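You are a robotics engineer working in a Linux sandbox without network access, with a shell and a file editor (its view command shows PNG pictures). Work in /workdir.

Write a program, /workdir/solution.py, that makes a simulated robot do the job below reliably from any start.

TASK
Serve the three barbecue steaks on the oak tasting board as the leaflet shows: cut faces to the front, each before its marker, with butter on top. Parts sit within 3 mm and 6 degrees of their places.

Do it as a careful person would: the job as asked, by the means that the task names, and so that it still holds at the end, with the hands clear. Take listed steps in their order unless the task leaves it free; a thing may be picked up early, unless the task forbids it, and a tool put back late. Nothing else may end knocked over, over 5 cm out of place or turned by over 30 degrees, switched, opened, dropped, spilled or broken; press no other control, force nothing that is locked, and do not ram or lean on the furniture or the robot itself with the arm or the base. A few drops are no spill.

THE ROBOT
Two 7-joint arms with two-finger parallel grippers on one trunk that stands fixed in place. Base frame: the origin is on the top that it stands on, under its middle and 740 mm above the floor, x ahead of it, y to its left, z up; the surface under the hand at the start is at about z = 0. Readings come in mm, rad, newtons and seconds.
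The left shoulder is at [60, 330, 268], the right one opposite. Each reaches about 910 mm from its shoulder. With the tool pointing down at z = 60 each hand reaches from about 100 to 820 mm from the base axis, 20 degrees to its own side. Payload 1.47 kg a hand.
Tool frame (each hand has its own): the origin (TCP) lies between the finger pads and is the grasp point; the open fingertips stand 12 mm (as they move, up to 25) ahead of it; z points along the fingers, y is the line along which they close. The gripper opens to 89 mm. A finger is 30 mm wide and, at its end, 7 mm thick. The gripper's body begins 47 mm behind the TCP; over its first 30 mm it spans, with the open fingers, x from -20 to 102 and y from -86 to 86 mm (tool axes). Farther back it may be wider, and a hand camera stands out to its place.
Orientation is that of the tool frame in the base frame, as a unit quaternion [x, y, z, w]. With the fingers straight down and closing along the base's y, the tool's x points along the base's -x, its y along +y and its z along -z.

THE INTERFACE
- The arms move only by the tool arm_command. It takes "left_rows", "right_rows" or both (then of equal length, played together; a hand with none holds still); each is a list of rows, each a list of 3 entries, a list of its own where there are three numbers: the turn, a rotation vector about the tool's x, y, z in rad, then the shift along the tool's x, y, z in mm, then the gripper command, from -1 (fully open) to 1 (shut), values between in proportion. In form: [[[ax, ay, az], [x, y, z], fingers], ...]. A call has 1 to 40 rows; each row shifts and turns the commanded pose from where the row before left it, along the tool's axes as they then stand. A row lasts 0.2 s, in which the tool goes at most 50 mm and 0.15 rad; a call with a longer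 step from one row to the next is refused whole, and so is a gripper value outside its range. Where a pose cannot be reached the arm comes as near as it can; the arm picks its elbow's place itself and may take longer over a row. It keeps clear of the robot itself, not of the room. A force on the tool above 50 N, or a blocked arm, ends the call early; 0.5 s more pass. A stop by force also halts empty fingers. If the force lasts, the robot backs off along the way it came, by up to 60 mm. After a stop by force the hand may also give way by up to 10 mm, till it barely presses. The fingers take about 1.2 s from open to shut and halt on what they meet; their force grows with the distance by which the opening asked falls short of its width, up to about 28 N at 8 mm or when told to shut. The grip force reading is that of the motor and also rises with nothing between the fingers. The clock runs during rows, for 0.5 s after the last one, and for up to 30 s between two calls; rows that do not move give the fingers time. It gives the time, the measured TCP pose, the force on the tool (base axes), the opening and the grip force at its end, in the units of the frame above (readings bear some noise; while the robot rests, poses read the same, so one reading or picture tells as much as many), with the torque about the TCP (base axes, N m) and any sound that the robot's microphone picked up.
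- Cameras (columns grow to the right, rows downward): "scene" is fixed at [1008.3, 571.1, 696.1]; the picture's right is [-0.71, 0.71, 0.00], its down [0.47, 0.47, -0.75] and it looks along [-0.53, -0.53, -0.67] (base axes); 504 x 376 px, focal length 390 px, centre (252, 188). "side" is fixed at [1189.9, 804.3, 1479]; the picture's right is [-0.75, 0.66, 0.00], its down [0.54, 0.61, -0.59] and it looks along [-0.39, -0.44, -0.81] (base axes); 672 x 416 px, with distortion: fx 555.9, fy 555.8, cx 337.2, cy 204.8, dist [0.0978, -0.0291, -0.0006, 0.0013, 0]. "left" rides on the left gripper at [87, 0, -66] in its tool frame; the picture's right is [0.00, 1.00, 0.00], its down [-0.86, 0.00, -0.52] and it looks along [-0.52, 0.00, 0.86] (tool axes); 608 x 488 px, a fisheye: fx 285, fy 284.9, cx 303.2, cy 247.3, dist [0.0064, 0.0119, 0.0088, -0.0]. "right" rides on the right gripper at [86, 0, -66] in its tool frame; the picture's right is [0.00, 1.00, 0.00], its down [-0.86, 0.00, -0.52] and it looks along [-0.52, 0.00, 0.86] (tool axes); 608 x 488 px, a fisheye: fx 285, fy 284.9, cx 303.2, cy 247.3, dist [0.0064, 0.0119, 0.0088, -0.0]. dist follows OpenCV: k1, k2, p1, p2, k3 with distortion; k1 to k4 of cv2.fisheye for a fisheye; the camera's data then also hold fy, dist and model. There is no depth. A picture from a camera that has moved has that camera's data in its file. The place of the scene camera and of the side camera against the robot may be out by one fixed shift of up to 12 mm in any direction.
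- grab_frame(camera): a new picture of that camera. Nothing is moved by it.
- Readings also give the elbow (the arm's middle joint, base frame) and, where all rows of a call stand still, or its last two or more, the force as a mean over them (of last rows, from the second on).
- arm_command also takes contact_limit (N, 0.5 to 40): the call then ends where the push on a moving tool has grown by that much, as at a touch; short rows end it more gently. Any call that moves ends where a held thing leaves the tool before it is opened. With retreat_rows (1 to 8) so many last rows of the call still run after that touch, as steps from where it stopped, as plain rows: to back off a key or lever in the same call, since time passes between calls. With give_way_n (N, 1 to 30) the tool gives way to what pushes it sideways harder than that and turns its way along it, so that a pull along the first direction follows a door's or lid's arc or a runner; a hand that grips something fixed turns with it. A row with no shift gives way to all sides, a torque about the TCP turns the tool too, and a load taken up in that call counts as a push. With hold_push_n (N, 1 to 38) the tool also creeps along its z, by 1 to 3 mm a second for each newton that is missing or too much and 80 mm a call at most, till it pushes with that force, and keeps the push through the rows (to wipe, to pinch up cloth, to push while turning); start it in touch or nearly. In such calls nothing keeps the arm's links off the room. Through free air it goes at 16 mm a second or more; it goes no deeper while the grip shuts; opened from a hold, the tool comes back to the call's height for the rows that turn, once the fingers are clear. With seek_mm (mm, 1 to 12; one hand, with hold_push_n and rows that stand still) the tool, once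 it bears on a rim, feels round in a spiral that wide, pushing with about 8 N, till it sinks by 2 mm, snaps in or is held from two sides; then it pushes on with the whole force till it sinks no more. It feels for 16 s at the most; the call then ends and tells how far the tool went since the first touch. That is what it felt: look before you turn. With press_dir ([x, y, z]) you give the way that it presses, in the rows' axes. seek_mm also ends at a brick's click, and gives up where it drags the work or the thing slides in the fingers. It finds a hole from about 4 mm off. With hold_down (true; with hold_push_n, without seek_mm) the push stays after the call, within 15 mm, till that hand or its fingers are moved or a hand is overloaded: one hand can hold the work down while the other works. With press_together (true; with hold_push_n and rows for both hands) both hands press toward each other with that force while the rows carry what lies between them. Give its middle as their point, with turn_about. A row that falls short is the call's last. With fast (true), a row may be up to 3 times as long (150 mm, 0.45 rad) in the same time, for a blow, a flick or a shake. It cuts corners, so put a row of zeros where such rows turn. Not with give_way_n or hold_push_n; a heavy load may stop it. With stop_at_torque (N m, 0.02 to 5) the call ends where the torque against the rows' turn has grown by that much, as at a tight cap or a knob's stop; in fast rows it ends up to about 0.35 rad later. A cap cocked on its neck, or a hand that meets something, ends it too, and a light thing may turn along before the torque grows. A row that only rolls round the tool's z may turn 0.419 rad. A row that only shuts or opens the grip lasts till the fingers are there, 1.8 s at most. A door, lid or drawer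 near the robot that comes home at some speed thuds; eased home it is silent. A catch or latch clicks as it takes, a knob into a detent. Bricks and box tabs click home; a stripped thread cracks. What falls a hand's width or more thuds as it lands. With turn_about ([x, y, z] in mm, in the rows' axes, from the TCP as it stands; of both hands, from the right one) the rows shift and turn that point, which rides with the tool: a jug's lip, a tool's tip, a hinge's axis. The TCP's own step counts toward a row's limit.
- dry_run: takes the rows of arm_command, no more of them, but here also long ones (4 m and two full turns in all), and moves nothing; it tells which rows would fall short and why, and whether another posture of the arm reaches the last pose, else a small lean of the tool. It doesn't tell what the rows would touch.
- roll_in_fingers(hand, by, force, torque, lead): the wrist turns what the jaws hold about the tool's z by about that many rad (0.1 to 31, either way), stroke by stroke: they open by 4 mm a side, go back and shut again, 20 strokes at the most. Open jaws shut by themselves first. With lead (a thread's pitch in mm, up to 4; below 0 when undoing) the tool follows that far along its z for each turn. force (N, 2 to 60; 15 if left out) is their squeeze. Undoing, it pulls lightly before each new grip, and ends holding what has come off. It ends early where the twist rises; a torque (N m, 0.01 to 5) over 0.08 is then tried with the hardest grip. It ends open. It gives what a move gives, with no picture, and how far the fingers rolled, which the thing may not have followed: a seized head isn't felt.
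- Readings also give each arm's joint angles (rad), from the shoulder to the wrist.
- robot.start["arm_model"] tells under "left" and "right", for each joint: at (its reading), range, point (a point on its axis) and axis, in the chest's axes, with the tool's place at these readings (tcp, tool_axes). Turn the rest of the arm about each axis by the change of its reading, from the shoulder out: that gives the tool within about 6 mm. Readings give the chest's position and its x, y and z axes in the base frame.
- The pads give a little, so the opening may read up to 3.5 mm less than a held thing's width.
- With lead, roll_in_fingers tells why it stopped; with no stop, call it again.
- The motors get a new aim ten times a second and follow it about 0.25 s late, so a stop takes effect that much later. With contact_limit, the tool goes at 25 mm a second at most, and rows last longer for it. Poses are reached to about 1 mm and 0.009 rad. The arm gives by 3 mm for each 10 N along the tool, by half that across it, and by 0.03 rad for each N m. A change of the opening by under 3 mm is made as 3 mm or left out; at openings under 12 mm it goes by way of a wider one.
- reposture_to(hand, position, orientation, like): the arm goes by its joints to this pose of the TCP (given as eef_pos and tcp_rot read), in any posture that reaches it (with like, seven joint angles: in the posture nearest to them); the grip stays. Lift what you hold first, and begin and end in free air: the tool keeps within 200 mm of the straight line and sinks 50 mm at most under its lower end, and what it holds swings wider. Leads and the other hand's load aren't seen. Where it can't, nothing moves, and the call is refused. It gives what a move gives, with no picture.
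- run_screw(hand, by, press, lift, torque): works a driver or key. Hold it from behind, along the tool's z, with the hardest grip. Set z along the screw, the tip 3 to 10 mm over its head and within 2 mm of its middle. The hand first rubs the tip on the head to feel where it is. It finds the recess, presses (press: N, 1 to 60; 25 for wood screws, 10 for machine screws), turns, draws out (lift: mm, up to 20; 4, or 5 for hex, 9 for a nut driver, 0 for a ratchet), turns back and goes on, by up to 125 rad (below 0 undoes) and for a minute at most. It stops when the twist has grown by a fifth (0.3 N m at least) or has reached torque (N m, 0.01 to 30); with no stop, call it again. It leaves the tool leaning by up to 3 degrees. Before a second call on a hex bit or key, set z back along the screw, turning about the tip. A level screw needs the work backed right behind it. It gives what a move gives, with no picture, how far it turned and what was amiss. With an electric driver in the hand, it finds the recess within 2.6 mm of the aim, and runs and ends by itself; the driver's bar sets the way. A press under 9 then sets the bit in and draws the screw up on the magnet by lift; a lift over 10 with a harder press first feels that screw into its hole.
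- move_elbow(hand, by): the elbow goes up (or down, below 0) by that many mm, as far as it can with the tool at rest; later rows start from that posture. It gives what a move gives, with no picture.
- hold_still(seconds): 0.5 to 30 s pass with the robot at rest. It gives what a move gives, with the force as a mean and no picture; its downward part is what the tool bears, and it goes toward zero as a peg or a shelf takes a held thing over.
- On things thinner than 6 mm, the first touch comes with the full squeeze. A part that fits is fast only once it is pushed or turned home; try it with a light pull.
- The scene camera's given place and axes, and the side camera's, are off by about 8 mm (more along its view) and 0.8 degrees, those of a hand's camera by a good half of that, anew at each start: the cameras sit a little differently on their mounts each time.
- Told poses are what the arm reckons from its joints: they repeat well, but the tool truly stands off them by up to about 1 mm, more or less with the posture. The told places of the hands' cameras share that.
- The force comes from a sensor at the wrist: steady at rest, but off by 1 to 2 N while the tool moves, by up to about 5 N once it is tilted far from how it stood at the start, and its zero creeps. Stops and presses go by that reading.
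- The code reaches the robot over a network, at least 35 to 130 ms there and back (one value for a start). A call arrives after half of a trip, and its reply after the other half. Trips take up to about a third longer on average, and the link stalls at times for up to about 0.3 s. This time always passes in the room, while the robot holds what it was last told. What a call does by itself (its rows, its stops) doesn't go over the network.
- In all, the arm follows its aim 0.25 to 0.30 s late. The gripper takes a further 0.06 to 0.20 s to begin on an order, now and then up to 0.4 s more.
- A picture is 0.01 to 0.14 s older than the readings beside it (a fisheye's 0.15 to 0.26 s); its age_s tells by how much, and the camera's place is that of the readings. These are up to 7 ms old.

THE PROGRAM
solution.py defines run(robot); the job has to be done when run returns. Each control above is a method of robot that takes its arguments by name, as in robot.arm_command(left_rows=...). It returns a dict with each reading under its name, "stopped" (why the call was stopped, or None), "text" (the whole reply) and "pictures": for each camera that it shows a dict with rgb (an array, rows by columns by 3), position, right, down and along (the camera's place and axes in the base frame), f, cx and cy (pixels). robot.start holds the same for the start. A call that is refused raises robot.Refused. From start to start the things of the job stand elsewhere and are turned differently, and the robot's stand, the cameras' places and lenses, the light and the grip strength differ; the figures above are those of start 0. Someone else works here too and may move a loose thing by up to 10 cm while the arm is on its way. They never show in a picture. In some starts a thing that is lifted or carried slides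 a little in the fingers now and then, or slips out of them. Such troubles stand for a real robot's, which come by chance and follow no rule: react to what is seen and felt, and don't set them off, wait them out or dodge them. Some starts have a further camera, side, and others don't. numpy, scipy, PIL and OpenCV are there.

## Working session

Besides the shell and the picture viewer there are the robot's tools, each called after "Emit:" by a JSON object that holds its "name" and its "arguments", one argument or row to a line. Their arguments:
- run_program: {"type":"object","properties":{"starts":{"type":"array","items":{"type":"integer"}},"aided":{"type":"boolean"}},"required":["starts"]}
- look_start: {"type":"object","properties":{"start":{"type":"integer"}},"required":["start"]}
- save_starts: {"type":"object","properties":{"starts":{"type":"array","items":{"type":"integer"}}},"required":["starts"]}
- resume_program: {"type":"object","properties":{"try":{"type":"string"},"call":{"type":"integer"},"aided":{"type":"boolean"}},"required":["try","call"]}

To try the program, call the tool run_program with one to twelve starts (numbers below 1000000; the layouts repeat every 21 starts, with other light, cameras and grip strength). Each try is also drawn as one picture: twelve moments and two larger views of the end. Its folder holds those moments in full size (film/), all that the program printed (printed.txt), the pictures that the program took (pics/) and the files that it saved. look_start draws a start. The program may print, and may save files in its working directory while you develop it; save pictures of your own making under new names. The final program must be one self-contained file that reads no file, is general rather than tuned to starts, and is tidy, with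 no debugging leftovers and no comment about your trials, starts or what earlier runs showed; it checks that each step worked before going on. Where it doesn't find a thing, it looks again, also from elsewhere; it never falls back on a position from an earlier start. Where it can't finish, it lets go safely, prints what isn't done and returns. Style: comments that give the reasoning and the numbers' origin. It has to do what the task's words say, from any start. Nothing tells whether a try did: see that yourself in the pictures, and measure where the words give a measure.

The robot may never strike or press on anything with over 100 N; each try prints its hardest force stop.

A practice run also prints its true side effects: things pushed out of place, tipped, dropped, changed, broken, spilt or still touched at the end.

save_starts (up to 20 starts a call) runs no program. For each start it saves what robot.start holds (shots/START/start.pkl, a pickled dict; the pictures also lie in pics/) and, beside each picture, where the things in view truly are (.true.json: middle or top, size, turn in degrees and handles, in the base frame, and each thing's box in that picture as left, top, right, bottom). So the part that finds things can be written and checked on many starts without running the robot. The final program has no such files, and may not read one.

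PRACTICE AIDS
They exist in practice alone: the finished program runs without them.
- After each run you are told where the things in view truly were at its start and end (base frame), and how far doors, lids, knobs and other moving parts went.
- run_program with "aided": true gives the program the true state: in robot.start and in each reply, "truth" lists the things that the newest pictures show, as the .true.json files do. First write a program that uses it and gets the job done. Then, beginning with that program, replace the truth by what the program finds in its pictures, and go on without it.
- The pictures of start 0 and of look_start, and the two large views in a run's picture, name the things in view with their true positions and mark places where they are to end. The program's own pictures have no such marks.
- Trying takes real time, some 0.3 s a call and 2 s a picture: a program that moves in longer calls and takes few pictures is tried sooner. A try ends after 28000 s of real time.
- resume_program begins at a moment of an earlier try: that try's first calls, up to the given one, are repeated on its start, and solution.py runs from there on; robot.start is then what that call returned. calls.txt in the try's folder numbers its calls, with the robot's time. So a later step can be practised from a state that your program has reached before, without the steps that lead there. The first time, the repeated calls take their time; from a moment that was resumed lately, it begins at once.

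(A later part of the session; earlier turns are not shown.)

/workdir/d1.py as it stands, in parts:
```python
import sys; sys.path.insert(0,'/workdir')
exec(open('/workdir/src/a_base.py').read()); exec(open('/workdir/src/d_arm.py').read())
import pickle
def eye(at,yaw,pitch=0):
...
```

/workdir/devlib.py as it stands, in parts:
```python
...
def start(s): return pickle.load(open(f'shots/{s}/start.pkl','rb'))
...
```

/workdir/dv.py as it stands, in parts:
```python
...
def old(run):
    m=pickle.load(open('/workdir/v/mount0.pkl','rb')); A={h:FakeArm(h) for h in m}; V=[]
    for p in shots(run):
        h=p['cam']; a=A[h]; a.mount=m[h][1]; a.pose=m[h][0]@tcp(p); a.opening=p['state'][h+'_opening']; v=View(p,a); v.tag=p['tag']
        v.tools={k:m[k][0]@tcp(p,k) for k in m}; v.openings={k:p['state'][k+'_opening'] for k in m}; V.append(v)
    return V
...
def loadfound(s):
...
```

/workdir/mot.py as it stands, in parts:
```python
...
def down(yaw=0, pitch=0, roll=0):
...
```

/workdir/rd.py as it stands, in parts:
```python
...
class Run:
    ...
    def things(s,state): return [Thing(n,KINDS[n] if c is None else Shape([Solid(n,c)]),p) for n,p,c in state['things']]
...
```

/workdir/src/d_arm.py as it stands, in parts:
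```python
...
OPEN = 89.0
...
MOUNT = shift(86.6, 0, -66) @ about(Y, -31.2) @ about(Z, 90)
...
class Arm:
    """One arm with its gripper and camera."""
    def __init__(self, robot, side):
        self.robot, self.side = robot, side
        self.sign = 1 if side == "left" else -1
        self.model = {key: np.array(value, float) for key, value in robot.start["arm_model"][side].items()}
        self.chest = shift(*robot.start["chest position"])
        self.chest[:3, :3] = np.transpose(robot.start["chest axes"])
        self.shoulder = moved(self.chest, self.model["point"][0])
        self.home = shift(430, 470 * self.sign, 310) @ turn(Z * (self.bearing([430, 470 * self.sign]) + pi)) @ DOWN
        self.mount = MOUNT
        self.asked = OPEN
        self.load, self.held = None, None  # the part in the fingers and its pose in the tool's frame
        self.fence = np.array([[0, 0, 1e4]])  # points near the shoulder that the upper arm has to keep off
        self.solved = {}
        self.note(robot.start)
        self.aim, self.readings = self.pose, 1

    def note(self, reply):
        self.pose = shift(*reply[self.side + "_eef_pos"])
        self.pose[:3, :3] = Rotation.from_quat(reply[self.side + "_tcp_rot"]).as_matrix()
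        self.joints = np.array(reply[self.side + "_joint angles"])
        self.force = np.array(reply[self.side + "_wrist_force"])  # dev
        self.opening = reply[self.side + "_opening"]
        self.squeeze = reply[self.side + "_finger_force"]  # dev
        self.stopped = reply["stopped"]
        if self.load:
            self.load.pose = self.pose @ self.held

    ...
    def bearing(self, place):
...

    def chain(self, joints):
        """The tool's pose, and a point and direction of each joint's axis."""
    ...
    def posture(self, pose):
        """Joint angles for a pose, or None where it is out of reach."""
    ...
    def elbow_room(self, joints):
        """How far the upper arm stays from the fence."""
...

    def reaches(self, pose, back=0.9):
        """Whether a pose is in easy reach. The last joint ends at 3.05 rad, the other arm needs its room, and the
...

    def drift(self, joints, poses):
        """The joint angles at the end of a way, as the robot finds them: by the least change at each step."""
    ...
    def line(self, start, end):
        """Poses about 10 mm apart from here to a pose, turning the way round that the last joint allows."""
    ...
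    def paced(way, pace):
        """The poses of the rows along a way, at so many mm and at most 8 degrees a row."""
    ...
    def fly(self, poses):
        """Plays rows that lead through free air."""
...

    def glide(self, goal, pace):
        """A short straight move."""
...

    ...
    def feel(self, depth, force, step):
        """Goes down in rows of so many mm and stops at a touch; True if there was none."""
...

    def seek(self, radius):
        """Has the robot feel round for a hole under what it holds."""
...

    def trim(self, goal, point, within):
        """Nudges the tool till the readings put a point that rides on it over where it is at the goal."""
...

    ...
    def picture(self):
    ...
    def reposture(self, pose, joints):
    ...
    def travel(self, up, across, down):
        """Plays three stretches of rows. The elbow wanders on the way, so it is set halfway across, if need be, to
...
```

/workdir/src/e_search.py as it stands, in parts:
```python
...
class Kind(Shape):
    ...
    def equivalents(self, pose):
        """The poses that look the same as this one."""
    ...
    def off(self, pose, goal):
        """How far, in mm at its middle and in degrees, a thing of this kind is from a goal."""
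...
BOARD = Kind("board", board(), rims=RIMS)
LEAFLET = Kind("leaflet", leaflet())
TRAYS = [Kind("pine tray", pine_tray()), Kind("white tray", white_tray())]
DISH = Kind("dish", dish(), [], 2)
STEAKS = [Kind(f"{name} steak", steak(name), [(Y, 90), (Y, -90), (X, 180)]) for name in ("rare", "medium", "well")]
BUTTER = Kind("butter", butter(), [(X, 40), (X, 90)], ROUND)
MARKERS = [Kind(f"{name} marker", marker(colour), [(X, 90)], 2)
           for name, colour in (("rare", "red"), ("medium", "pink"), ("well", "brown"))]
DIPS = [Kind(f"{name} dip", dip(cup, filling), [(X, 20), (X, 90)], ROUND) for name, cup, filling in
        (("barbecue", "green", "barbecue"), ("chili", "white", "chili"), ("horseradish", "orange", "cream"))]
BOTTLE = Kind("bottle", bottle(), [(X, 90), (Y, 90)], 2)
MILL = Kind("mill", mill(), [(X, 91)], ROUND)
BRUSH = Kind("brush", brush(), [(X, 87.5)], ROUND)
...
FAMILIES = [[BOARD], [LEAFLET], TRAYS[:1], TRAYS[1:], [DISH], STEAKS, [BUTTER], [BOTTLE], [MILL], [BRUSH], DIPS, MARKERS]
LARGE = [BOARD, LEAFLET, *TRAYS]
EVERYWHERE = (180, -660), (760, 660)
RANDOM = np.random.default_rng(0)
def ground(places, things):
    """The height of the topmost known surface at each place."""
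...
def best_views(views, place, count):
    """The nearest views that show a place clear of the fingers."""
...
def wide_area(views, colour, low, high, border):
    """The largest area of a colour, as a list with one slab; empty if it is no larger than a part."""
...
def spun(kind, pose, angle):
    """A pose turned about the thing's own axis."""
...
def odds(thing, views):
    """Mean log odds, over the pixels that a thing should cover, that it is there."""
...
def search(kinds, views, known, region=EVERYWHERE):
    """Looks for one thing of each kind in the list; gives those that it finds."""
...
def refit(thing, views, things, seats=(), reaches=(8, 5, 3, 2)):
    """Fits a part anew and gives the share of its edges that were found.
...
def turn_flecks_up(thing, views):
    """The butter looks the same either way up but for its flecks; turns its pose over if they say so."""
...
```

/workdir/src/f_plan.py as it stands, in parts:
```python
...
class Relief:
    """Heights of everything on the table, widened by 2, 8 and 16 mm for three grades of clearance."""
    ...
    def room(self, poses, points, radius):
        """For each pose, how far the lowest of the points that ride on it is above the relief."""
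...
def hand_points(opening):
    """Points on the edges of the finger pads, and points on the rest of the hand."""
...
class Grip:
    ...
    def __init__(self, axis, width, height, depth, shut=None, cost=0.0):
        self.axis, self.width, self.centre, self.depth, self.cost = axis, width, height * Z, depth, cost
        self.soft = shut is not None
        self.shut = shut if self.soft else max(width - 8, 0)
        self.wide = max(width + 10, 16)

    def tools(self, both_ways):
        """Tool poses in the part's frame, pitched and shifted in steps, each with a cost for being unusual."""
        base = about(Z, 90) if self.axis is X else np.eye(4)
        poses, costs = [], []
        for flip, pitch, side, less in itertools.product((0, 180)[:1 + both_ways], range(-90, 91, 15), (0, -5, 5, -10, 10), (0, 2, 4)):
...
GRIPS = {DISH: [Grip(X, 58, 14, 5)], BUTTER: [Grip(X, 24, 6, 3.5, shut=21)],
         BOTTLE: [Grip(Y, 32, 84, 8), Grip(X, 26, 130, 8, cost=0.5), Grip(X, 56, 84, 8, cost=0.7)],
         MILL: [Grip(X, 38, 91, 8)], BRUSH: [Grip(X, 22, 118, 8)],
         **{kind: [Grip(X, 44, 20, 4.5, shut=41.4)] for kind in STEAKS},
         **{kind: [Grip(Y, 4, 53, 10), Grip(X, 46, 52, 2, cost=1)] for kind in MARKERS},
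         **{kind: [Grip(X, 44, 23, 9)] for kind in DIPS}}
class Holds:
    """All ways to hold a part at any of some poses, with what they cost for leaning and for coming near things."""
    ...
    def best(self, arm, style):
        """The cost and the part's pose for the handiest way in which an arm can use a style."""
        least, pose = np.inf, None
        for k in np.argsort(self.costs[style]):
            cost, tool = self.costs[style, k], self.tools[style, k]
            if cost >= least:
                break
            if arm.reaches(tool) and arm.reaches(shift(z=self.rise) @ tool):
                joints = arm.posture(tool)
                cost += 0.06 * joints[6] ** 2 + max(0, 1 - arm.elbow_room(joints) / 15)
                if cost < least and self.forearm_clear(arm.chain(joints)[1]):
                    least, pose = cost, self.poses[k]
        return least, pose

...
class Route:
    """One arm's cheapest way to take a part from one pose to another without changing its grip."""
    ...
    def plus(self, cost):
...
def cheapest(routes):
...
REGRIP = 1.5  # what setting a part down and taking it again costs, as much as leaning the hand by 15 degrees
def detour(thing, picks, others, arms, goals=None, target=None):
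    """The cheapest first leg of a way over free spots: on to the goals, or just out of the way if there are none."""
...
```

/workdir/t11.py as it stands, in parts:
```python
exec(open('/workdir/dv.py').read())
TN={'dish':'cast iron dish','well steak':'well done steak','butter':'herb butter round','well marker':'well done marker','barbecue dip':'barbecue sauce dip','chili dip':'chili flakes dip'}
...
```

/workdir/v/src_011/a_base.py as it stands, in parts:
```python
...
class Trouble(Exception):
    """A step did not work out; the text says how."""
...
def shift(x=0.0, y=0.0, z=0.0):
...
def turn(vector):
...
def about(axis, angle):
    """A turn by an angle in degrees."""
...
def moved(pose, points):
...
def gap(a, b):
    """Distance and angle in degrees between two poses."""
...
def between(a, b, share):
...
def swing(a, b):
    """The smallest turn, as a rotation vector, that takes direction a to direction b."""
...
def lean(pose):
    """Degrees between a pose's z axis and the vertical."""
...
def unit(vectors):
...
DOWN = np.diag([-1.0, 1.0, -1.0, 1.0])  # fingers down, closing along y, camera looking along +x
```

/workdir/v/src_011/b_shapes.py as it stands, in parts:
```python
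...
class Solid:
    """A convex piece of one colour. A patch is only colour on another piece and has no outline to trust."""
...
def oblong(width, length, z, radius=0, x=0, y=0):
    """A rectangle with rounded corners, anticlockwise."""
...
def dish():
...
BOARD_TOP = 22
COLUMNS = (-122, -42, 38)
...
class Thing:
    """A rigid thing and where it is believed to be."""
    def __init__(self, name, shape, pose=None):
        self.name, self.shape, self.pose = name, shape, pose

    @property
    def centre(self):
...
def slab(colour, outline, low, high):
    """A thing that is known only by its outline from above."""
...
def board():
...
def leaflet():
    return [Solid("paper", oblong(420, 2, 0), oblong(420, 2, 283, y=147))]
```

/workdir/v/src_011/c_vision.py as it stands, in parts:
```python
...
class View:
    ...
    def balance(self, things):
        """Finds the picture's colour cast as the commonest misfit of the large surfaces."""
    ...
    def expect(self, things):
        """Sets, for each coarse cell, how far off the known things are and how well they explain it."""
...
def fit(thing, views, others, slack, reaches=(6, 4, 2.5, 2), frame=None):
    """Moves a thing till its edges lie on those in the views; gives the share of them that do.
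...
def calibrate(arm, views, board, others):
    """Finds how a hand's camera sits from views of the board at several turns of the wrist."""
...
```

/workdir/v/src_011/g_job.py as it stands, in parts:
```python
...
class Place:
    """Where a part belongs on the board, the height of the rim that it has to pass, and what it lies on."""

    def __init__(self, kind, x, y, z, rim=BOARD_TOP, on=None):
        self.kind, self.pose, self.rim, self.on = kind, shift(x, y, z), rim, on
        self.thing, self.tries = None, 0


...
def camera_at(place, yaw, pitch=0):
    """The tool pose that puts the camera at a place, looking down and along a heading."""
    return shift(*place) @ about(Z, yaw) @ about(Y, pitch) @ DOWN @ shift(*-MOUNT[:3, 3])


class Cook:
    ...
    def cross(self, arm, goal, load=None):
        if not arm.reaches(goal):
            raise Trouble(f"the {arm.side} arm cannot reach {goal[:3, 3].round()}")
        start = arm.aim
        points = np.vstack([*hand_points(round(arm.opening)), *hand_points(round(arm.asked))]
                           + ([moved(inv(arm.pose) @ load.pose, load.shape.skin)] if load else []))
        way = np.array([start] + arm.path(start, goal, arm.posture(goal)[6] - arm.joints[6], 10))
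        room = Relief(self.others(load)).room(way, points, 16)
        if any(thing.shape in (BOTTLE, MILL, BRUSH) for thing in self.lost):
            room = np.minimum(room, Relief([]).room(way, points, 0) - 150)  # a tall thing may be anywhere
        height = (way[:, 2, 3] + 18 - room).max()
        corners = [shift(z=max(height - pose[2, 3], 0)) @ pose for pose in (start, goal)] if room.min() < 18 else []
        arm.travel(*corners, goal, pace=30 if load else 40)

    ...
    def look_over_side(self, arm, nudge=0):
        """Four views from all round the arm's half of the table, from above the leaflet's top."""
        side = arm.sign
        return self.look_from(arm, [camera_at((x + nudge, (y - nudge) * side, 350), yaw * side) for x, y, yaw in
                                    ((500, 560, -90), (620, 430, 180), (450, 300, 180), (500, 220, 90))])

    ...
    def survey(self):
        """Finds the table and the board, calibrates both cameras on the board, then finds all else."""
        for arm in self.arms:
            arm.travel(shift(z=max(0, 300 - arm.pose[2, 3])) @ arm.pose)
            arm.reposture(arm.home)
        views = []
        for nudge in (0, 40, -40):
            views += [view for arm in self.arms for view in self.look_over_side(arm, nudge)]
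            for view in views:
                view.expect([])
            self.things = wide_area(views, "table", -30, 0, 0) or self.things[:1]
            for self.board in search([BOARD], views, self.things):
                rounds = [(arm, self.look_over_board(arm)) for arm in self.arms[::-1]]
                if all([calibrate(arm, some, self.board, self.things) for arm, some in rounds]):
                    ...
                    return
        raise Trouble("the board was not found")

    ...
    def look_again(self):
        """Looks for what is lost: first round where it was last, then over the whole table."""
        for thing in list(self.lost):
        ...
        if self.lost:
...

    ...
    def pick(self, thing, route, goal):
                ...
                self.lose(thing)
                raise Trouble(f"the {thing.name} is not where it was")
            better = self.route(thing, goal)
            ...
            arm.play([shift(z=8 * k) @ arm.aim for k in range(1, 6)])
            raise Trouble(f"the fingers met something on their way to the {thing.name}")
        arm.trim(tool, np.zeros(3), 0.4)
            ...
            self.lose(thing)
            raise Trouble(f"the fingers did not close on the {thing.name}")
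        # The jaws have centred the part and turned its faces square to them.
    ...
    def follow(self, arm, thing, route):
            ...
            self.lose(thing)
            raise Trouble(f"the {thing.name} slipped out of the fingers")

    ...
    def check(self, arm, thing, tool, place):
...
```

```bash
cd /workdir && rm src/g_job.py && cat > src/g_scout.py <<'EOF'


# ---------------------------------------------------------------- moving about and looking

def camera_at(place, yaw, pitch=0):
    """The tool pose that puts the camera at a place, looking down and along a heading."""
    return shift(*place) @ about(Z, yaw) @ about(Y, pitch) @ DOWN @ shift(*-MOUNT[:3, 3])


class Scout:
    """Knows what is where on the table, moves the arms clear of it, and looks to keep that knowledge true."""

    def __init__(self, robot, places):
        self.arms = [Arm(robot, side) for side in ("left", "right")]
        self.places = places
        self.things = [slab("table", oblong(1400, 1400, 0), -30, 0)]
        self.lost = [Thing(kind.name, kind) for kind in [LEAFLET, *TRAYS] + [place.kind for place in places]]
        self.board = None

    def others(self, *things):
        return [other for other in self.things if other not in things]

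    def parts(self):
        """The parts that are known and not in a hand."""
        return [thing for thing in self.others(*[arm.load for arm in self.arms]) if thing.shape in GRIPS]

    def on_board(self, thing):
        return bool(np.all(abs(moved(inv(self.board.pose), thing.centre)[:2]) < BOARD.high[:2]))

    def nearer_arm(self, place):
        return self.arms[int(place[1] < 0)]

    def obstacles(self, arm):
        """A lost thing may still be about where it was."""
        return Relief(self.others(arm.load) + [thing for thing in self.lost if thing.pose is not None])

    @staticmethod
    def outline(arm):
        """Points on the hand, as it is and as it is told to open, and on what it holds; in the tool's frame."""
        load = [moved(arm.held, arm.load.shape.skin)] if arm.load else []
        return np.vstack([*hand_points(round(arm.opening)), *hand_points(round(arm.asked)), *load])

    def move(self, arm, goal):
        for other in self.arms:
            if other is not arm and gap(other.pose, other.home)[0] > 20:
                self.cross(other, other.home)
        self.cross(arm, goal)

    def cross(self, arm, goal, fine=False):
        """Goes up, across and down. A load is kept as low as the things on its way allow, so that it falls only a
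        little if it slips; an empty hand arches over the tallest parts, which someone may have moved."""
        if not arm.reaches(goal):
            raise Trouble(f"the {arm.side} arm cannot reach {goal[:3, 3].round()}")
        way, points = arm.line(arm.aim, goal), self.outline(arm)
        margin, radius, pace = (2.5, 2, 6) if fine else (18, 16, 30 if arm.load else 45)
        along = 10.0 * np.arange(len(way))
        floor = np.minimum(1.5 * np.minimum(along, along[::-1]), 160) * (arm.load is None)
        if any(thing.shape in TALL for thing in self.lost):
            floor = 160
        heights = way[:, 2, 3] + np.maximum(margin - self.obstacles(arm).room(way, points, radius), 0)
        if not fine:
            heights = np.maximum(heights, floor - (points @ way[:, 2, :3].T).min(0))
        # One smooth hump: no steeper than 45 degrees, and with no dips.
        heights = (heights - abs(along[:, None] - along)).max(1)
        way[:, 2, 3] = np.minimum(np.maximum.accumulate(heights), np.maximum.accumulate(heights[::-1])[::-1])
        legs = [arm.paced(leg, pace) for leg in ([arm.aim, way[0]], way, [way[-1], goal])]
        if fine:
            arm.fly(sum(legs, []))
        else:
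            arm.travel(*legs)

    def viewpoint(self, arm, pose):
        """A pose to look from, as near to this one as the things and the arm's reach allow; or None."""
        relief, points = self.obstacles(arm), self.outline(arm)
        outward = unit((pose[:3, 3] - arm.shoulder) * [1, 1, 0])
        for slide in (0, 30, -30, 60, -60, 90, -90, -120, -150):
            there = shift(*slide * outward) @ pose
            there = shift(z=max(20 - relief.room(there[None], points, 16)[0], 0)) @ there
            if arm.reaches(there, back=0.55):
                return there
        return None

    def look(self, arm, pose=None):
        if pose is not None:
            self.move(arm, pose)
        view = arm.picture()
        view.balance(self.things)
        return view

    def look_from(self, arm, poses):
        poses = [self.viewpoint(arm, pose) for pose in poses]
        return [self.look(arm, pose) for pose in poses if pose is not None]

    def look_over_side(self, arm, nudge=0):
        """Four views from all round the arm's half of the table, from above the leaflet's top."""
        arm.asked, side = OPEN, arm.sign
        return self.look_from(arm, [camera_at((x + nudge, (y - nudge) * side, 350), yaw * side) for x, y, yaw in
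                                    ((500, 560, -90), (620, 430, 180), (480, 300, 180), (500, 220, 90))])

    def look_round(self, arm, place, height, turns, slant=10):
        """Views of a place, each from a turn of the wrist and a pitch in degrees, and so far off the vertical."""
        poses = []
        for yaw, pitch in turns:
            heading = arm.bearing(place) + arm.sign * radians(yaw)
            back = height * np.tan(radians(slant - pitch))
            poses.append(camera_at(place + [-back * cos(heading), -back * sin(heading), height], degrees(heading), pitch))
        if not arm.load:
            arm.asked = OPEN
        return self.look_from(arm, poses)

    def look_over_board(self, arm):
        return self.look_round(arm, self.board.centre, 295, ((55, 0), (140, 15), (225, -15), (305, 0)))

    def survey(self):
        """Finds the table and the board, calibrates both cameras on the board, then finds all else."""
        for arm in self.arms:
            arm.glide(shift(z=max(0, 300 - arm.pose[2, 3])) @ arm.pose, 40)
            arm.reposture(arm.home, arm.posture(arm.home))
        views = []
        for nudge in (0, 30, 60):
            views += [view for arm in self.arms for view in self.look_over_side(arm, nudge)]
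            for view in views:
                view.expect([])
            self.things = wide_area(views, "table", -30, 0, 0) or self.things[:1]
            for self.board in search([BOARD], views, self.things):
                rounds = [(arm, self.look_over_board(arm)) for arm in self.arms[::-1]]
                if all([len(some) > 2 and calibrate(arm, some, self.board, self.things) for arm, some in rounds]):
                    views += [view for _, some in rounds for view in some]
                    self.things.append(self.board)
                    for view in views:
                        view.expect(self.things)
                    self.things += wide_area(views, "cloth", 0, 60, 18)
                    self.find(views)
                    return
        self.board = None
        raise Trouble("the board was not found")

    def seats(self, kind):
        return [(self.board.pose @ place.pose, place.play) for place in self.places if place.kind is kind]

    def find(self, views, region=EVERYWHERE):
        """Looks for all lost things in some views."""
        found = []
        for new in search([thing.shape for thing in self.lost], views, self.things, region):
            found.append(next(thing for thing in self.lost if thing.shape is new.shape))
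            found[-1].pose = new.pose
            self.lost.remove(found[-1])
        self.things += found
        for thing in found:
            if thing.shape in GRIPS:
                refit(thing, best_views(views, thing.centre, 5), self.things, self.seats(thing.shape), (3, 2, 2))
            elif thing.shape is LEAFLET:
                for arm in self.arms:
                    arm.fence = moved(thing.pose, LEAFLET_EDGES)
        log("find", found=found, lost=[thing.name for thing in self.lost], views=views)

    def lose(self, thing):
        thing.checked = False
        if thing in self.things:
            self.things.remove(thing)
            self.lost.append(thing)

    def look_again(self):
        """Looks for what is lost: first round where it was last, then over the whole table."""
        for thing in list(self.lost):
            if thing in self.lost and thing.pose is not None:
                place = thing.centre * [1, 1, 0]
                views = self.look_round(self.nearer_arm(place), place, 270, ((60, 0), (140, 10), (220, -15), (300, 0)))
                self.find(views, (place[:2] - 200, place[:2] + 200))
        if self.lost:
            nudge = RANDOM.uniform(0, 60)
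            self.find([view for arm in self.arms for view in self.look_over_side(arm, nudge) + self.look_over_board(arm)])

    def see_board(self, arm, views):
        """Fits the board anew, with all that rides on it: the arms' errors vary from place to place, and the
        board slides under a push of some 8 N. False if it had to be looked for."""
        riders = [thing for thing in self.parts() if self.on_board(thing)]
        seen = Thing(BOARD.name, BOARD, self.board.pose)
        share = fit(seen, views, self.others(self.board), (3, 3, 0.7, 0.2, 0.2, 0.6), (10, 6, 4, 3, 2))
        log("board", share=share, moved=inv(self.board.pose) @ seen.pose)
        if share < 0.35:
            found = search([BOARD], self.look_over_board(arm), self.others(self.board, *riders))
            if not found:
                raise Trouble("the board is not where it was")
            # Filled pockets no longer tell which way round it lies, but nobody turns it right round.
            seen.pose = min((spun(BOARD, found[0].pose, angle) for angle in (0, 180)), key=lambda pose: gap(pose, self.board.pose)[1])
        change = seen.pose @ inv(self.board.pose)
        for thing in riders + [self.board]:
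            thing.pose = change @ thing.pose
        return share >= 0.35

    def close_poses(self, arm, thing, tool):
        """Two poses to see a part from: just above a pose of the tool, and with an upright hand to one side."""
        pads = hand_points(round(arm.asked))[0]
        rise = max(40, 14 - Relief([thing]).room(tool[None], pads, 16)[0])
        upright = shift(*tool[:3, 3]) @ turn(swing(tool[:3, 2], -Z)) @ shift(*-tool[:3, 3]) @ tool
        wishes = [upright @ shift(-back, side, -rise - 50) for back in (50, 0) for side in (85, -85)]
        asides = [(gap(wish, pose)[0] // 20, k, pose) for k, wish in enumerate(wishes)
                  if (pose := self.viewpoint(arm, wish)) is not None]
        return [shift(z=rise) @ tool] + [pose for _, _, pose in sorted(asides)[:1]]

    def examine(self, arm, thing, views):
        """Fits a part to close views, and gives it up for lost if they do not show it."""
        if not views or self.on_board(thing) and not self.see_board(arm, views):
            raise Trouble(f"the {thing.name} could not be checked")
        kind, others, seats = thing.shape, self.others(thing), self.seats(thing.shape)
        for view in views:
            view.expect(others)

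        def mark(guess):
            return refit(guess, views, others, seats) + 0.2 * odds(guess, views), guess

        # From afar, a small part's tilt can be taken wrongly, so it is also looked for afresh.
        guesses = [mark(Thing(kind.name, kind, thing.pose))]
        if not (guesses[0][0] > 0.6 and any(kind.off(guesses[0][1].pose, seat)[0] < 3 for seat, _ in seats)):
            guesses += map(mark, search([kind], views, others, (thing.centre[:2] - 30, thing.centre[:2] + 30)))
        best, guess = max(guesses, key=lambda item: item[0])
        log("examine", thing=guess, marks=[item[0] for item in guesses], odds=[odds(guess, [view]) for view in views],
            change=kind.off(guess.pose, thing.pose), at=inv(self.board.pose) @ guess.pose, views=views,
            names=[odds(Thing(other.name, other, guess.pose), views) for family in FAMILIES if kind in family for other in family])
        if best < 0.4 or min(odds(guess, [view]) for view in views) < -0.2:
            self.lose(thing)
            raise Trouble(f"the {thing.name} is not where it was")
        thing.pose, thing.checked = guess.pose, True
        if kind is BUTTER:
            turn_flecks_up(thing, views)

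    def examine_from_round(self, thing):
        """A close look at a part from three sides, low enough to see an upright face."""
        arm = self.nearer_arm(thing.centre)
        self.examine(arm, thing, self.look_round(arm, thing.centre, 150, ((70, 0), (180, 0), (290, 0)), slant=35))

    def review(self):
        """Looks over the board and marks the parts on it that may have been disturbed."""
        arm = self.nearer_arm(self.board.centre)
        views = self.look_over_board(arm)
        if not self.see_board(arm, views):
            views = self.look_over_board(arm)
        for thing in filter(self.on_board, self.parts()):
            seen = Thing(thing.name, thing.shape, thing.pose)
            share = fit(seen, views, self.others(thing), (2, 2, 0.05, 0.01, 0.01, 3), (5, 3, 2))
            distance, angle = thing.shape.off(seen.pose, thing.pose)
            log("review", thing=thing.name, share=share, distance=distance, angle=angle, views=views)
            if share < 0.2 or distance > 1.8 or angle > 4:
                thing.checked = False
EOF
cat > src/h_cook.py <<'EOF'


# ---------------------------------------------------------------- the job

class Place:
    """Where a part belongs on the board, the height of the rim that it has to pass, and what it lies on."""

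    def __init__(self, kind, x, y, z, rim=BOARD_TOP, on=None):
        self.kind, self.pose, self.rim, self.on = kind, shift(x, y, z), rim, on
        self.play = 3 if on else 0.5  # the board's pockets leave a part well under a mm on each side


def leaflet_places():
    """The leaflet's steps in their order. Its columns run from rare to well done, each with a marker behind
    and a dip in front; the butter sits in the middle of the steak's top, 5 mm behind that of the dish."""
    dishes = [Place(DISH, x, 12, 15) for x in COLUMNS]
    steaks = [Place(kind, x, 12, 20, 33, on) for kind, x, on in zip(STEAKS, COLUMNS, dishes)]
    butter = [Place(BUTTER, x, 17, 48.5, 48.5, on) for x, on in zip(COLUMNS, steaks)]
    markers = [Place(kind, x, 86, 6) for kind, x in zip(MARKERS, COLUMNS)]
    dips = [Place(kind, x, -74, 14) for kind, x in zip(DIPS, COLUMNS)]
    tools = [Place(BOTTLE, 124, 72, 6), Place(MILL, 124, 0, 8), Place(BRUSH, 124, -68, 0)]
    return dishes + steaks + butter + markers + dips + tools


class Cook(Scout):
    """Serves the places one by one."""

    def __init__(self, robot):
        super().__init__(robot, leaflet_places())
        self.troubles = Trouble, robot.Refused

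    def nearest(self, place, within):
        """The part of the right kind that is so near to a place, or None."""
        goal = self.board.pose @ place.pose
        offs = {thing: place.kind.off(thing.pose, goal)[0] for thing in self.parts() if thing.shape is place.kind}
        return min((thing for thing in offs if offs[thing] < within), key=offs.get, default=None)

    def served(self, place):
        """The part that was seen to sit in a place, or None. The task allows 3 mm and 6 degrees; a quarter of that
        is kept for the error of seeing."""
        thing = self.board and self.nearest(place, 2.2)
        return thing if thing and thing.checked and place.kind.off(thing.pose, self.board.pose @ place.pose)[1] < 4.5 else None

    # ------------------------------------------------------------ choosing what to move

    def burden(self, thing, *ignored):
        """The topmost part that lies on a thing or in its room, or None."""
        points = moved(thing.pose, (thing.shape.skin - thing.shape.middle) * 0.85 + thing.shape.middle)
        above = [other for other in self.parts() if other not in (thing, *ignored) and other.centre[2] > thing.pose[2, 3]
                 and np.any(ground(points, [other]) > points[:, 2] + 2)]
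        return max(above, key=lambda other: other.centre[2], default=None)

    def holds_on(self, thing, *ignored):
        return Holds(thing.shape, thing.shape.equivalents(thing.pose), self.others(thing, *ignored))

    def aside(self, thing):
        """A route that clears a part out of the way, or first what lies on it."""
        thing = self.burden(thing) or thing
        return detour(thing, self.holds_on(thing), self.others(thing), self.arms)

    def plan(self, place, favourite=None):
        """The next move toward serving a place: straight there if that is easy, else whatever is best."""
        kind, goal = place.kind, self.board.pose @ place.pose
        there, taken = self.nearest(place, 15), [self.nearest(other, 15) for other in self.places]
        spare = [there] if there else [thing for thing in self.parts() if thing.shape is kind and thing not in taken]
        if not spare:
            raise Trouble(f"no {kind.name} was found")
        beneath = [self.served(below) for below in (place.on, place.on and place.on.on) if below]
        stray = self.burden(Thing(kind.name, kind, goal), there, *beneath)
        if stray:
            return self.aside(stray)
        direct, options = [], []
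        for thing in spare:
            burden = self.burden(thing, *beneath)
            if burden:
                direct.append(self.aside(burden).plus(4))
            else:
                picks, goals = self.holds_on(thing), Holds(kind, kind.equivalents(goal), self.others(thing), lean_cost=1)
                direct.append(Route(thing, picks, goals, self.arms, place).plus(-1.5 * (thing is favourite)))
                options.append((thing, picks, goals))
        if cheapest(direct).cost < 6:
            return cheapest(direct)
        routes = direct
        for thing, picks, goals in options:
            routes.append(detour(thing, picks, self.others(thing), self.arms, goals, goal))
            # The bottle and the mill stand firmly anywhere, so they may make room for the hand.
            for tall in self.parts():
                if tall.shape in (BOTTLE, MILL) and tall not in (thing, *taken) and norm(tall.centre - thing.centre) < 250:
                    freed = self.holds_on(thing, tall)
                    then = Route(thing, freed, goals, self.arms).cost
                    if then == np.inf:
                        then = detour(thing, freed, self.others(thing, tall), self.arms, goals, goal).cost
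                    routes.append(self.aside(tall).plus(then + REGRIP))
        return cheapest(routes)

    # ------------------------------------------------------------ handling

    def pick(self, route):
        """Takes a part that the hand is already over."""
        arm, grip, thing, tool = route.arm, route.grip, route.thing, route.start @ route.tool
        self.cross(arm, shift(z=arm.aim[2, 3] - tool[2, 3]) @ tool, fine=True)
        arm.trim(tool, np.zeros(3), 0.5)
        thing.checked = False
        if not arm.feel(arm.pose[2, 3] - tool[2, 3], 4, 5) and arm.pose[2, 3] > tool[2, 3] + 1.5:
            arm.rise(40)
            arm.shunned.append(tool)
            raise Trouble(f"the fingers met something on their way to the {thing.name}")
        arm.trim(tool, np.zeros(3), 0.4)
        arm.grip(grip.shut)
        log("grip", thing=thing, miss=(inv(tool) @ arm.pose)[:3, 3], opening=arm.opening, squeeze=arm.squeeze, force=arm.force)
        if not grip.holds(arm.opening):
            self.let_go(arm, grip)
            arm.shunned.append(tool)
            raise Trouble(f"the fingers did not close on the {thing.name}")
        # The jaws have centred the part and turned its faces square to them.
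        held = inv(arm.pose) @ route.start
        held = turn(swing(held[:3, :3] @ route.tool[:3, 1], Y)) @ held
        held[1, 3] -= moved(held, grip.centre)[1]
        arm.load, arm.held = thing, held

    @staticmethod
    def let_go(arm, grip):
        arm.load = None
        arm.grip(grip.wide)
        arm.rise(20)

    def sight(self, arm, grip, view):
        """Sees how the part sits in the hand. Between flat jaws it can only slide along them or swing about the
        line that joins them; such a slide is believed if it explains the picture clearly better."""
        thing, others = arm.load, self.others(arm.load)
        frame = arm.pose @ shift(*moved(arm.held, grip.centre))

        def fitted(start, reaches):
            guess = Thing(thing.name, thing.shape, frame @ start @ inv(frame) @ thing.pose)
            return fit(guess, [view], others, (4, 0.03, 4, 0.05, 6, 0.05), reaches, frame), guess.pose

        firm, pose = fitted(np.eye(4), (2.5, 2))
        starts = [np.eye(4), shift(z=6), shift(x=6), shift(x=-6), about(Y, 8), about(Y, -8)]
        share, slid = max((fitted(start, (12, 8, 5, 3, 2)) for start in starts), key=lambda item: item[0])
        log("sight", thing=thing, firm=firm, share=share, dfirm=inv(frame) @ pose @ inv(thing.pose) @ frame,
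            dslid=inv(frame) @ slid @ inv(thing.pose) @ frame, held=arm.held, views=[view])
        # Otherwise this one view and the two from before the grip are about equally good.
        thing.pose = slid if share > 1.25 * firm + 0.03 else between(thing.pose, pose, 0.5)
        arm.held = inv(arm.pose) @ thing.pose

    def lower(self, arm, grip, goal, depth):
        """Lowers the held part to its goal, which lies so deep under a rim; True if it got past the rim."""
        def left():
            if not grip.holds(arm.opening):
                raise Trouble("the fingers are empty")
            return arm.load.pose[2, 3] - goal[2, 3]

        tool = goal @ inv(arm.held)
        self.cross(arm, shift(z=depth + 4) @ tool, fine=True)
        arm.trim(tool, arm.held[:3, 3], 0.25)
        log("lower", miss=(arm.load.pose[:3, 3] - goal[:3, 3]), depth=depth)
        # Soft food is brought to its height and no farther; anything else till it is felt to rest.
        arm.feel(left() + (0 if grip.soft else 3), 3, 1.5)
        log("felt", left=left(), force=arm.force, stopped=bool(arm.stopped))
        if grip.soft or not depth:
            return left() < 3
        # A firm push lets the rounded foot find its way; it stays under what would slide the board.
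        if left() > 1.5:
            arm.feel(left() + 3, 7, 1)
            log("pressed", left=left(), force=arm.force, stopped=bool(arm.stopped))
        if left() > depth - 3:
            arm.seek(4)
            log("sought", left=left(), force=arm.force, off=arm.load.pose[:3, 3] - goal[:3, 3])
        return left() < depth - min(0.6 * depth, 8)

    def put(self, route, local):
        """Carries the held part to the route's goal, given in the board's frame if it is a place, and lets go."""
        arm, grip, thing, place = route.arm, route.grip, route.thing, route.place
        depth = place.rim - place.pose[2, 3] if place else 0

        def goal():
            return self.board.pose @ local if place else route.goal

        for _ in range(3):
            # From a little way back, the part's foot is not seen against the rim that it has to enter.
            tool = goal() @ inv(arm.held)
            hover = shift(*(depth + 15) * Z - 15 * unit(tool[:3, 0] * [1, 1, 0])) @ tool
            if not arm.reaches(hover) or self.obstacles(arm).room(hover[None], self.outline(arm), 8)[0] < 5:
                hover = shift(z=depth + 25) @ tool
            view = self.look(arm, hover)
            if not grip.holds(arm.opening):
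                raise Trouble("the fingers are empty")
            before = arm.held
            self.sight(arm, grip, view)
            if (not place or self.see_board(arm, [view])) and gap(before, arm.held)[0] < 4 and gap(before, arm.held)[1] < 4:
                break
        if not self.lower(arm, grip, goal(), depth):
            raise Trouble(f"the {thing.name} did not go down to its place")
        tool = arm.aim
        thing.pose = goal()
        self.let_go(arm, grip)
        return tool

    def carry(self, route):
        """Brings the part that was just taken to its goal; failing that, it is set down where it came from."""
        arm, grip, thing = route.arm, route.grip, route.thing
        local = inv(self.board.pose) @ route.goal
        for attempt in range(5):
            try:
                arm.rise(20)
                if attempt < 4:
                    return self.put(route, local)
                self.move(arm, shift(z=40) @ route.start @ inv(arm.held))
            except self.troubles as trouble:
                log("trouble", text=str(trouble), opening=arm.opening, thing=thing)
                arm.note(arm.robot.hold_still(seconds=0.5))
                if not grip.holds(arm.opening):
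                    self.lose(thing)
                    self.let_go(arm, grip)
                    raise Trouble(f"the {thing.name} slipped out of the fingers") from trouble
                print(trouble)
        arm.feel(thing.pose[2, 3], 3, 3)
        self.let_go(arm, grip)
        arm.shunned.append(route.goal @ route.tool)
        raise Trouble(f"the {thing.name} was set down again")

    def step(self, place):
        """One move toward serving a place: look closely, plan again with what was seen, take, put and check."""
        doubtful = self.nearest(place, 15)
        if doubtful and not doubtful.checked:
            return self.examine_from_round(doubtful)
        route, seen = self.plan(place), None
        for _ in range(5):
            if route.cost == np.inf:
                raise Trouble(f"there is no way to move the {route.thing.name}")
            arm, thing, tool = route.arm, route.thing, route.start @ route.tool
            log("route", thing=thing, cost=route.cost, arm=arm.side, tool=tool, to=route.goal @ route.tool, width=route.grip.width, direct=bool(route.place))
            if seen and seen[:3] == (arm, thing, route.grip) and np.all(np.less(gap(seen[3], tool), (12, 35))):
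                break
            if thing.shape is BUTTER and lean(thing.pose) > 60 and not thing.checked:
                self.examine_from_round(thing)
            else:
                arm.asked = route.grip.wide
                self.examine(arm, thing, [self.look(arm, pose) for pose in self.close_poses(arm, thing, tool)[::-1]])
                seen = arm, thing, route.grip, tool
            if self.served(place):
                return None
            route = self.plan(place, thing)
        else:
            raise Trouble(f"the views of the {route.thing.name} do not agree")
        self.pick(route)
        tool = self.carry(route)
        return self.examine(arm, thing, [self.look(arm, pose) for pose in self.close_poses(arm, thing, tool)])

    def serve(self, place):
        """Up to six moves go to a place, since a part may have to be turned over or something cleared away."""
        for _ in range(6):
            if self.served(place) or place.on and not self.served(place.on):
                return
            lost = len(self.lost)
            try:
                try:
                    self.step(place)
                except self.troubles as trouble:
                    print(trouble)
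                    log("trouble", text=str(trouble))
                    if len(self.lost) > lost or any(thing.shape is place.kind for thing in self.lost):
                        self.look_again()
                        self.review()
            except self.troubles as trouble:
                print(trouble)

    def work(self):
        try:
            self.survey()
            if self.lost:
                self.look_again()
            for _ in range(4):
                for place in self.places:
                    self.serve(place)
                self.review()
                if all(map(self.served, self.places)):
                    break
        except self.troubles as trouble:
            print(trouble)
        for arm in self.arms:
            try:
                self.cross(arm, arm.home)
            except self.troubles as trouble:
                print(trouble)
        undone = [place.kind.name for place in self.places if not self.served(place)]
        print("Not in place: " + ", ".join(undone) if undone else "All parts are in their places.")


def run(robot):
    Cook(robot).work()
EOF
python - <<'EOF'
import re
def sub(f,a,b):
    s=open(f).read(); assert s.count(a)==1,(f,a,s.count(a)); open(f,'w').write(s.replace(a,b))
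sub('src/b_shapes.py','''        self.name, self.shape, self.pose = name, shape, pose
''','''        self.name, self.shape, self.pose = name, shape, pose
        self.checked = False  # seen from close by since it was last touched
''')
sub('src/b_shapes.py','''    return [Solid("paper", oblong(420, 2, 0), oblong(420, 2, 283, y=147))]
''','''    return [Solid("paper", oblong(420, 2, 0), oblong(420, 2, 283, y=147))]


# Points along the leaflet's top edge and the upper halves of its sides.
LEAFLET_EDGES = np.vstack([np.linspace((-210, 147, 283), (210, 147, 283), 43)]
                          + [np.linspace((x, 73, 141), (x, 147, 283), 16) for x in (-210, 210)])
''')
sub('src/e_search.py','''LARGE = [BOARD, LEAFLET, *TRAYS]
''','''LARGE, TALL = [BOARD, LEAFLET, *TRAYS], [BOTTLE, MILL, BRUSH]
''')
sub('src/f_plan.py','''        self.wide = max(width + 10, 16)
''','''        self.wide = max(width + 10, 16)

    def holds(self, opening):
        """Whether an opening shows that the jaws have halted on the part."""
        return (self.shut + 0.6 if self.soft else self.width - 2.5) < opening < self.width + 2.5
''')
sub('src/f_plan.py','''                cost += 0.06 * joints[6] ** 2 + max(0, 1 - arm.elbow_room(joints) / 15)
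''','''                cost += 0.06 * joints[6] ** 2 + max(0, 1 - arm.elbow_room(joints) / 15)
                cost += sum(np.all(np.less(gap(tool, failed), (15, 25))) for failed in arm.shunned)
''')
sub('src/d_arm.py','''        self.solved = {}
''','''        self.shunned = []  # poses of the tool at which a grip went wrong
        self.solved = {}
''')
EOF
cat d1.py | head -40
```

```text
import sys; sys.path.insert(0,'/workdir')
exec(open('/workdir/src/a_base.py').read()); exec(open('/workdir/src/d_arm.py').read())
import pickle
def eye(at,yaw,pitch=0):
    R=about(Z,yaw)@about(Y,pitch)@DOWN
    return shift(*at)@R@shift(*-MOUNT[:3,3])
def run(robot):
    log=open('log.txt','w'); shots=[]; truth={}
    A={s:Arm(robot,s) for s in('left','right')}
    board=[t for t in robot.start['truth'] if 'board' in t['name']][0]['centre']
    park={s:shift(400,470*a.sign,320)@about(Z,degrees(a.bearing([400,470*a.sign]))+180)@DOWN for s,a in A.items()}
    def say(a,T): print(a.side,T[:3,3].round(),'err',np.round(gap(T,a.pose),2),'q',a.joints.round(2),'ik',a.posture(T).round(2),file=log,flush=True)
    for s,a in A.items():
        a.travel(shift(z=max(0,300-a.pose[2,3]))@a.pose); a.reposture(park[s]); say(a,park[s])
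    for s,a in A.items():
        g=a.sign; V=[]
        V+=[eye((500,560*g,350),-90*g),eye((620,430*g,350),180),eye((450,300*g,350),180),eye((500,220*g,350),90*g)]
        b=degrees(a.bearing(board))
        for rel,z,pitch in((55,320,0),(140,290,15),(225,290,-15),(305,320,0)):
            yaw=b+g*rel; f=np.array([cos(radians(yaw)),sin(radians(yaw))]); c=np.array(board[:2])-f*(z-22)*np.tan(radians(10-pitch))
            V.append(eye((*c,z),yaw,pitch))
        for i,T in enumerate(V):
            if a.posture(T) is None: print('unreachable',i,T[:3,3],file=log); continue
            a.travel(T); p0=a.pose; a.rest(); say(a,T); print('   settle',np.round(gap(p0,a.pose),2),file=log)
            r=robot.grab_frame(camera=s); p=dict(r['pictures'][s]); p.update(tool=a.pose,side=s,opening=a.opening,i=i); shots.append(p)
            for t in r.get('truth',[]): truth[(t['name'],tuple(t['centre']))]=t
        a.travel(park[s]); say(a,park[s])
    pickle.dump(dict(shots=shots,truth=list(truth.values()),start={k:v for k,v in robot.start.items() if k!='pictures'}),open('survey.pkl','wb'))
```

```bash
cd /workdir && cat > mock.py <<'EOF'
# kinematic mock: planner + logic on the 21 layouts, vision stubbed
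exec(open('/workdir/dv.py').read())
VERB='-v' in sys.argv
def log(tag,**kw):
    if tag=='route': M.last=kw
    if tag=='trouble': print('  TROUBLE',kw['text'])
class Mock:
    class Refused(Exception): pass
    def __init__(s,start):
        s.start=dict(start); s.r={k:v for k,v in start.items() if k!='pictures'}; s.r['stopped']=None
        s.k={h:Arm(s,h) for h in('left','right')}; s.t=0; s.minroom=(1e9,''); s.bad=[]; s.nrep=0; s.j2=0; s.j7=0
    def reply(s):
        for h,a in s.k.items():
            s.r[h+'_eef_pos']=a.pose[:3,3].tolist(); s.r[h+'_tcp_rot']=Rotation.from_matrix(a.pose[:3,:3]).as_quat().tolist(); s.r[h+'_joint angles']=a.joints.tolist(); s.r[h+'_opening']=a.opening
        return dict(s.r)
    def watch(s,h):
        a=s.k[h]; c=[x for x in s.cook.arms if x.side==h][0]; a.fence=c.fence; r=a.elbow_room(a.joints); s.minroom=min(s.minroom,(r,f'{h} {s.last["thing"].name if s.last else ""} {a.pose[:3,3].round()} q{a.joints.round(2)}'))
        s.j2=min(s.j2,a.joints[1]); s.j7=max(s.j7,abs(a.joints[6]))
        e=gap(a.chain(a.joints)[0],a.pose)
        if e[0]>4 or abs(a.joints[6])>3.03: s.bad.append(f'{h} short {e[0]:.0f} at {a.pose[:3,3].round()} q{a.joints.round(2)}')
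    def arm_command(s,left_rows=None,right_rows=None,contact_limit=None,**kw):
        h='left' if left_rows else 'right'; a=s.k[h]; c=[x for x in s.cook.arms if x.side==h][0]; s.r['stopped']=None; rows=left_rows or right_rows; assert len(rows)<=40
        for t,d,g in rows:
            assert norm(t)<=.15 and norm(d)<=50 and -1<=g<=1,(t,d,g)
            new=a.pose@shift(*d)@turn(t); s.t+=.2
            if contact_limit and c.load and (new@c.held)[2,3]<s.goalz:
                a.pose=shift(z=s.goalz-(new@c.held)[2,3])@new; s.r['stopped']='touch'; break
            a.pose=new; a.joints=a.drift(a.joints,[a.pose]); s.watch(h); w=(1-g)/2*89; G=s.grip
            a.opening=(G.shut+1.7 if G.soft else G.width) if G and abs(w-G.shut)<.01 else w
        s.t+=.6; return s.reply()
    def hold_still(s,seconds): s.t+=seconds; s.r['stopped']=None; return s.reply()
    def reposture_to(s,hand,position,orientation,like):
        a=s.k[hand]; a.pose=shift(*position); a.pose[:3,:3]=Rotation.from_quat(orientation).as_matrix(); a.joints=a.drift(np.array(like),[a.pose]*3); s.nrep+=1; s.t+=1; return s.reply()
class C(Cook):
    def survey(s):
        for arm in s.arms: arm.reposture(arm.home,arm.posture(arm.home))
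        n=[len(s.look_over_side(a)) for a in s.arms]; s.board=[t for t in T if t.name=='board'][0]; s.things=[T[0],s.board]
        for a in s.arms: M.k[a.side].fence=a.fence=moved([t for t in T if t.name=='leaflet'][0].pose,LEAFLET_EDGES)
        n+=[len(s.look_over_board(a)) for a in s.arms[::-1]]
        if sum(n)<16: print('  views',n)
        s.things=list(T); s.lost=[]
    def look(s,arm,pose=None):
        if pose is not None: s.move(arm,pose)
        M.t+=1; return 1
    def examine(s,arm,thing,views):
        if len(views)<2: print('  few views',thing.name,len(views))
        thing.checked=True
        if thing.shape is BUTTER and 20<lean(thing.pose)<60 and thing in s.moved: thing.pose=shift(*thing.centre[:2],ground(thing.centre[None],s.others(thing))[0])
    def sight(s,*a): pass
    def see_board(s,*a): return True
    def review(s): s.look_over_board(s.nearer_arm(s.board.centre))
    def lower(s,arm,grip,goal,depth): M.goalz=goal[2,3]; return super().lower(arm,grip,goal,depth)
    def pick(s,rt):
        M.grip=rt.grip; s.moved.append(rt.thing)
        if VERB or rt.cost>2.5 or not rt.place: OUT.append(f"{rt.thing.name} {rt.cost:.1f} {rt.arm.side[0]} {180-lean(rt.start@rt.tool):.0f}/{180-lean(rt.goal@rt.tool):.0f} w{rt.grip.width}"+('' if rt.place else f' ->{rt.goal[0,3]:.0f},{rt.goal[1,3]:.0f} l{lean(rt.goal):.0f}'))
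        super().pick(rt)
for n in [int(a) for a in sys.argv[1:] if a!='-v']:
    V,A,D,T=loadfound(n); t0=time.time(); OUT=[]
    for t in T:
        if t.shape in GRIPS: refit(t,best_views(V,t.centre,5),T,(),(3,2,2))
    M=Mock(D['start']); M.grip=None; M.last=None; c=M.cook=C(M); c.moved=[]; c.work()
    print(n,f'cpu {time.time()-t0:.0f}s sim {M.t:.0f}s rep {M.nrep} j2 {M.j2:.2f} j7 {M.j7:.2f} room {M.minroom[0]:.0f}',M.minroom[1] if M.minroom[0]<8 else '','|',' | '.join(OUT),len(M.bad),M.bad[:2],flush=True)
EOF
timeout 500 python mock.py 0 -v 2>&1 | tail -30
```

```text
All parts are in their places.
0 cpu 40s sim 764s rep 89 j2 -0.54 j7 2.27 room 14  | dish -1.0 r 0/0 w58 | dish -0.9 r 0/0 w58 | dish -0.6 r 7/0 w58 | rare steak -0.9 l 0/0 w44 | medium steak -0.9 l 0/0 w44 | well steak -0.9 l 0/0 w44 | butter -1.0 l 0/0 w24 | butter -0.8 l 0/0 w24 | butter 3.1 l 6/30 w24 | rare marker -0.8 r 2/0 w4 | medium marker -0.8 r 1/0 w4 | well marker -0.8 r 1/0 w4 | barbecue dip -0.9 r 0/0 w44 | chili dip -0.9 r 0/0 w44 | horseradish dip -0.8 r 0/0 w44 | bottle -0.9 l 0/0 w32 | mill -1.1 l 0/0 w38 | brush -1.0 l 0/0 w22 0 []
```

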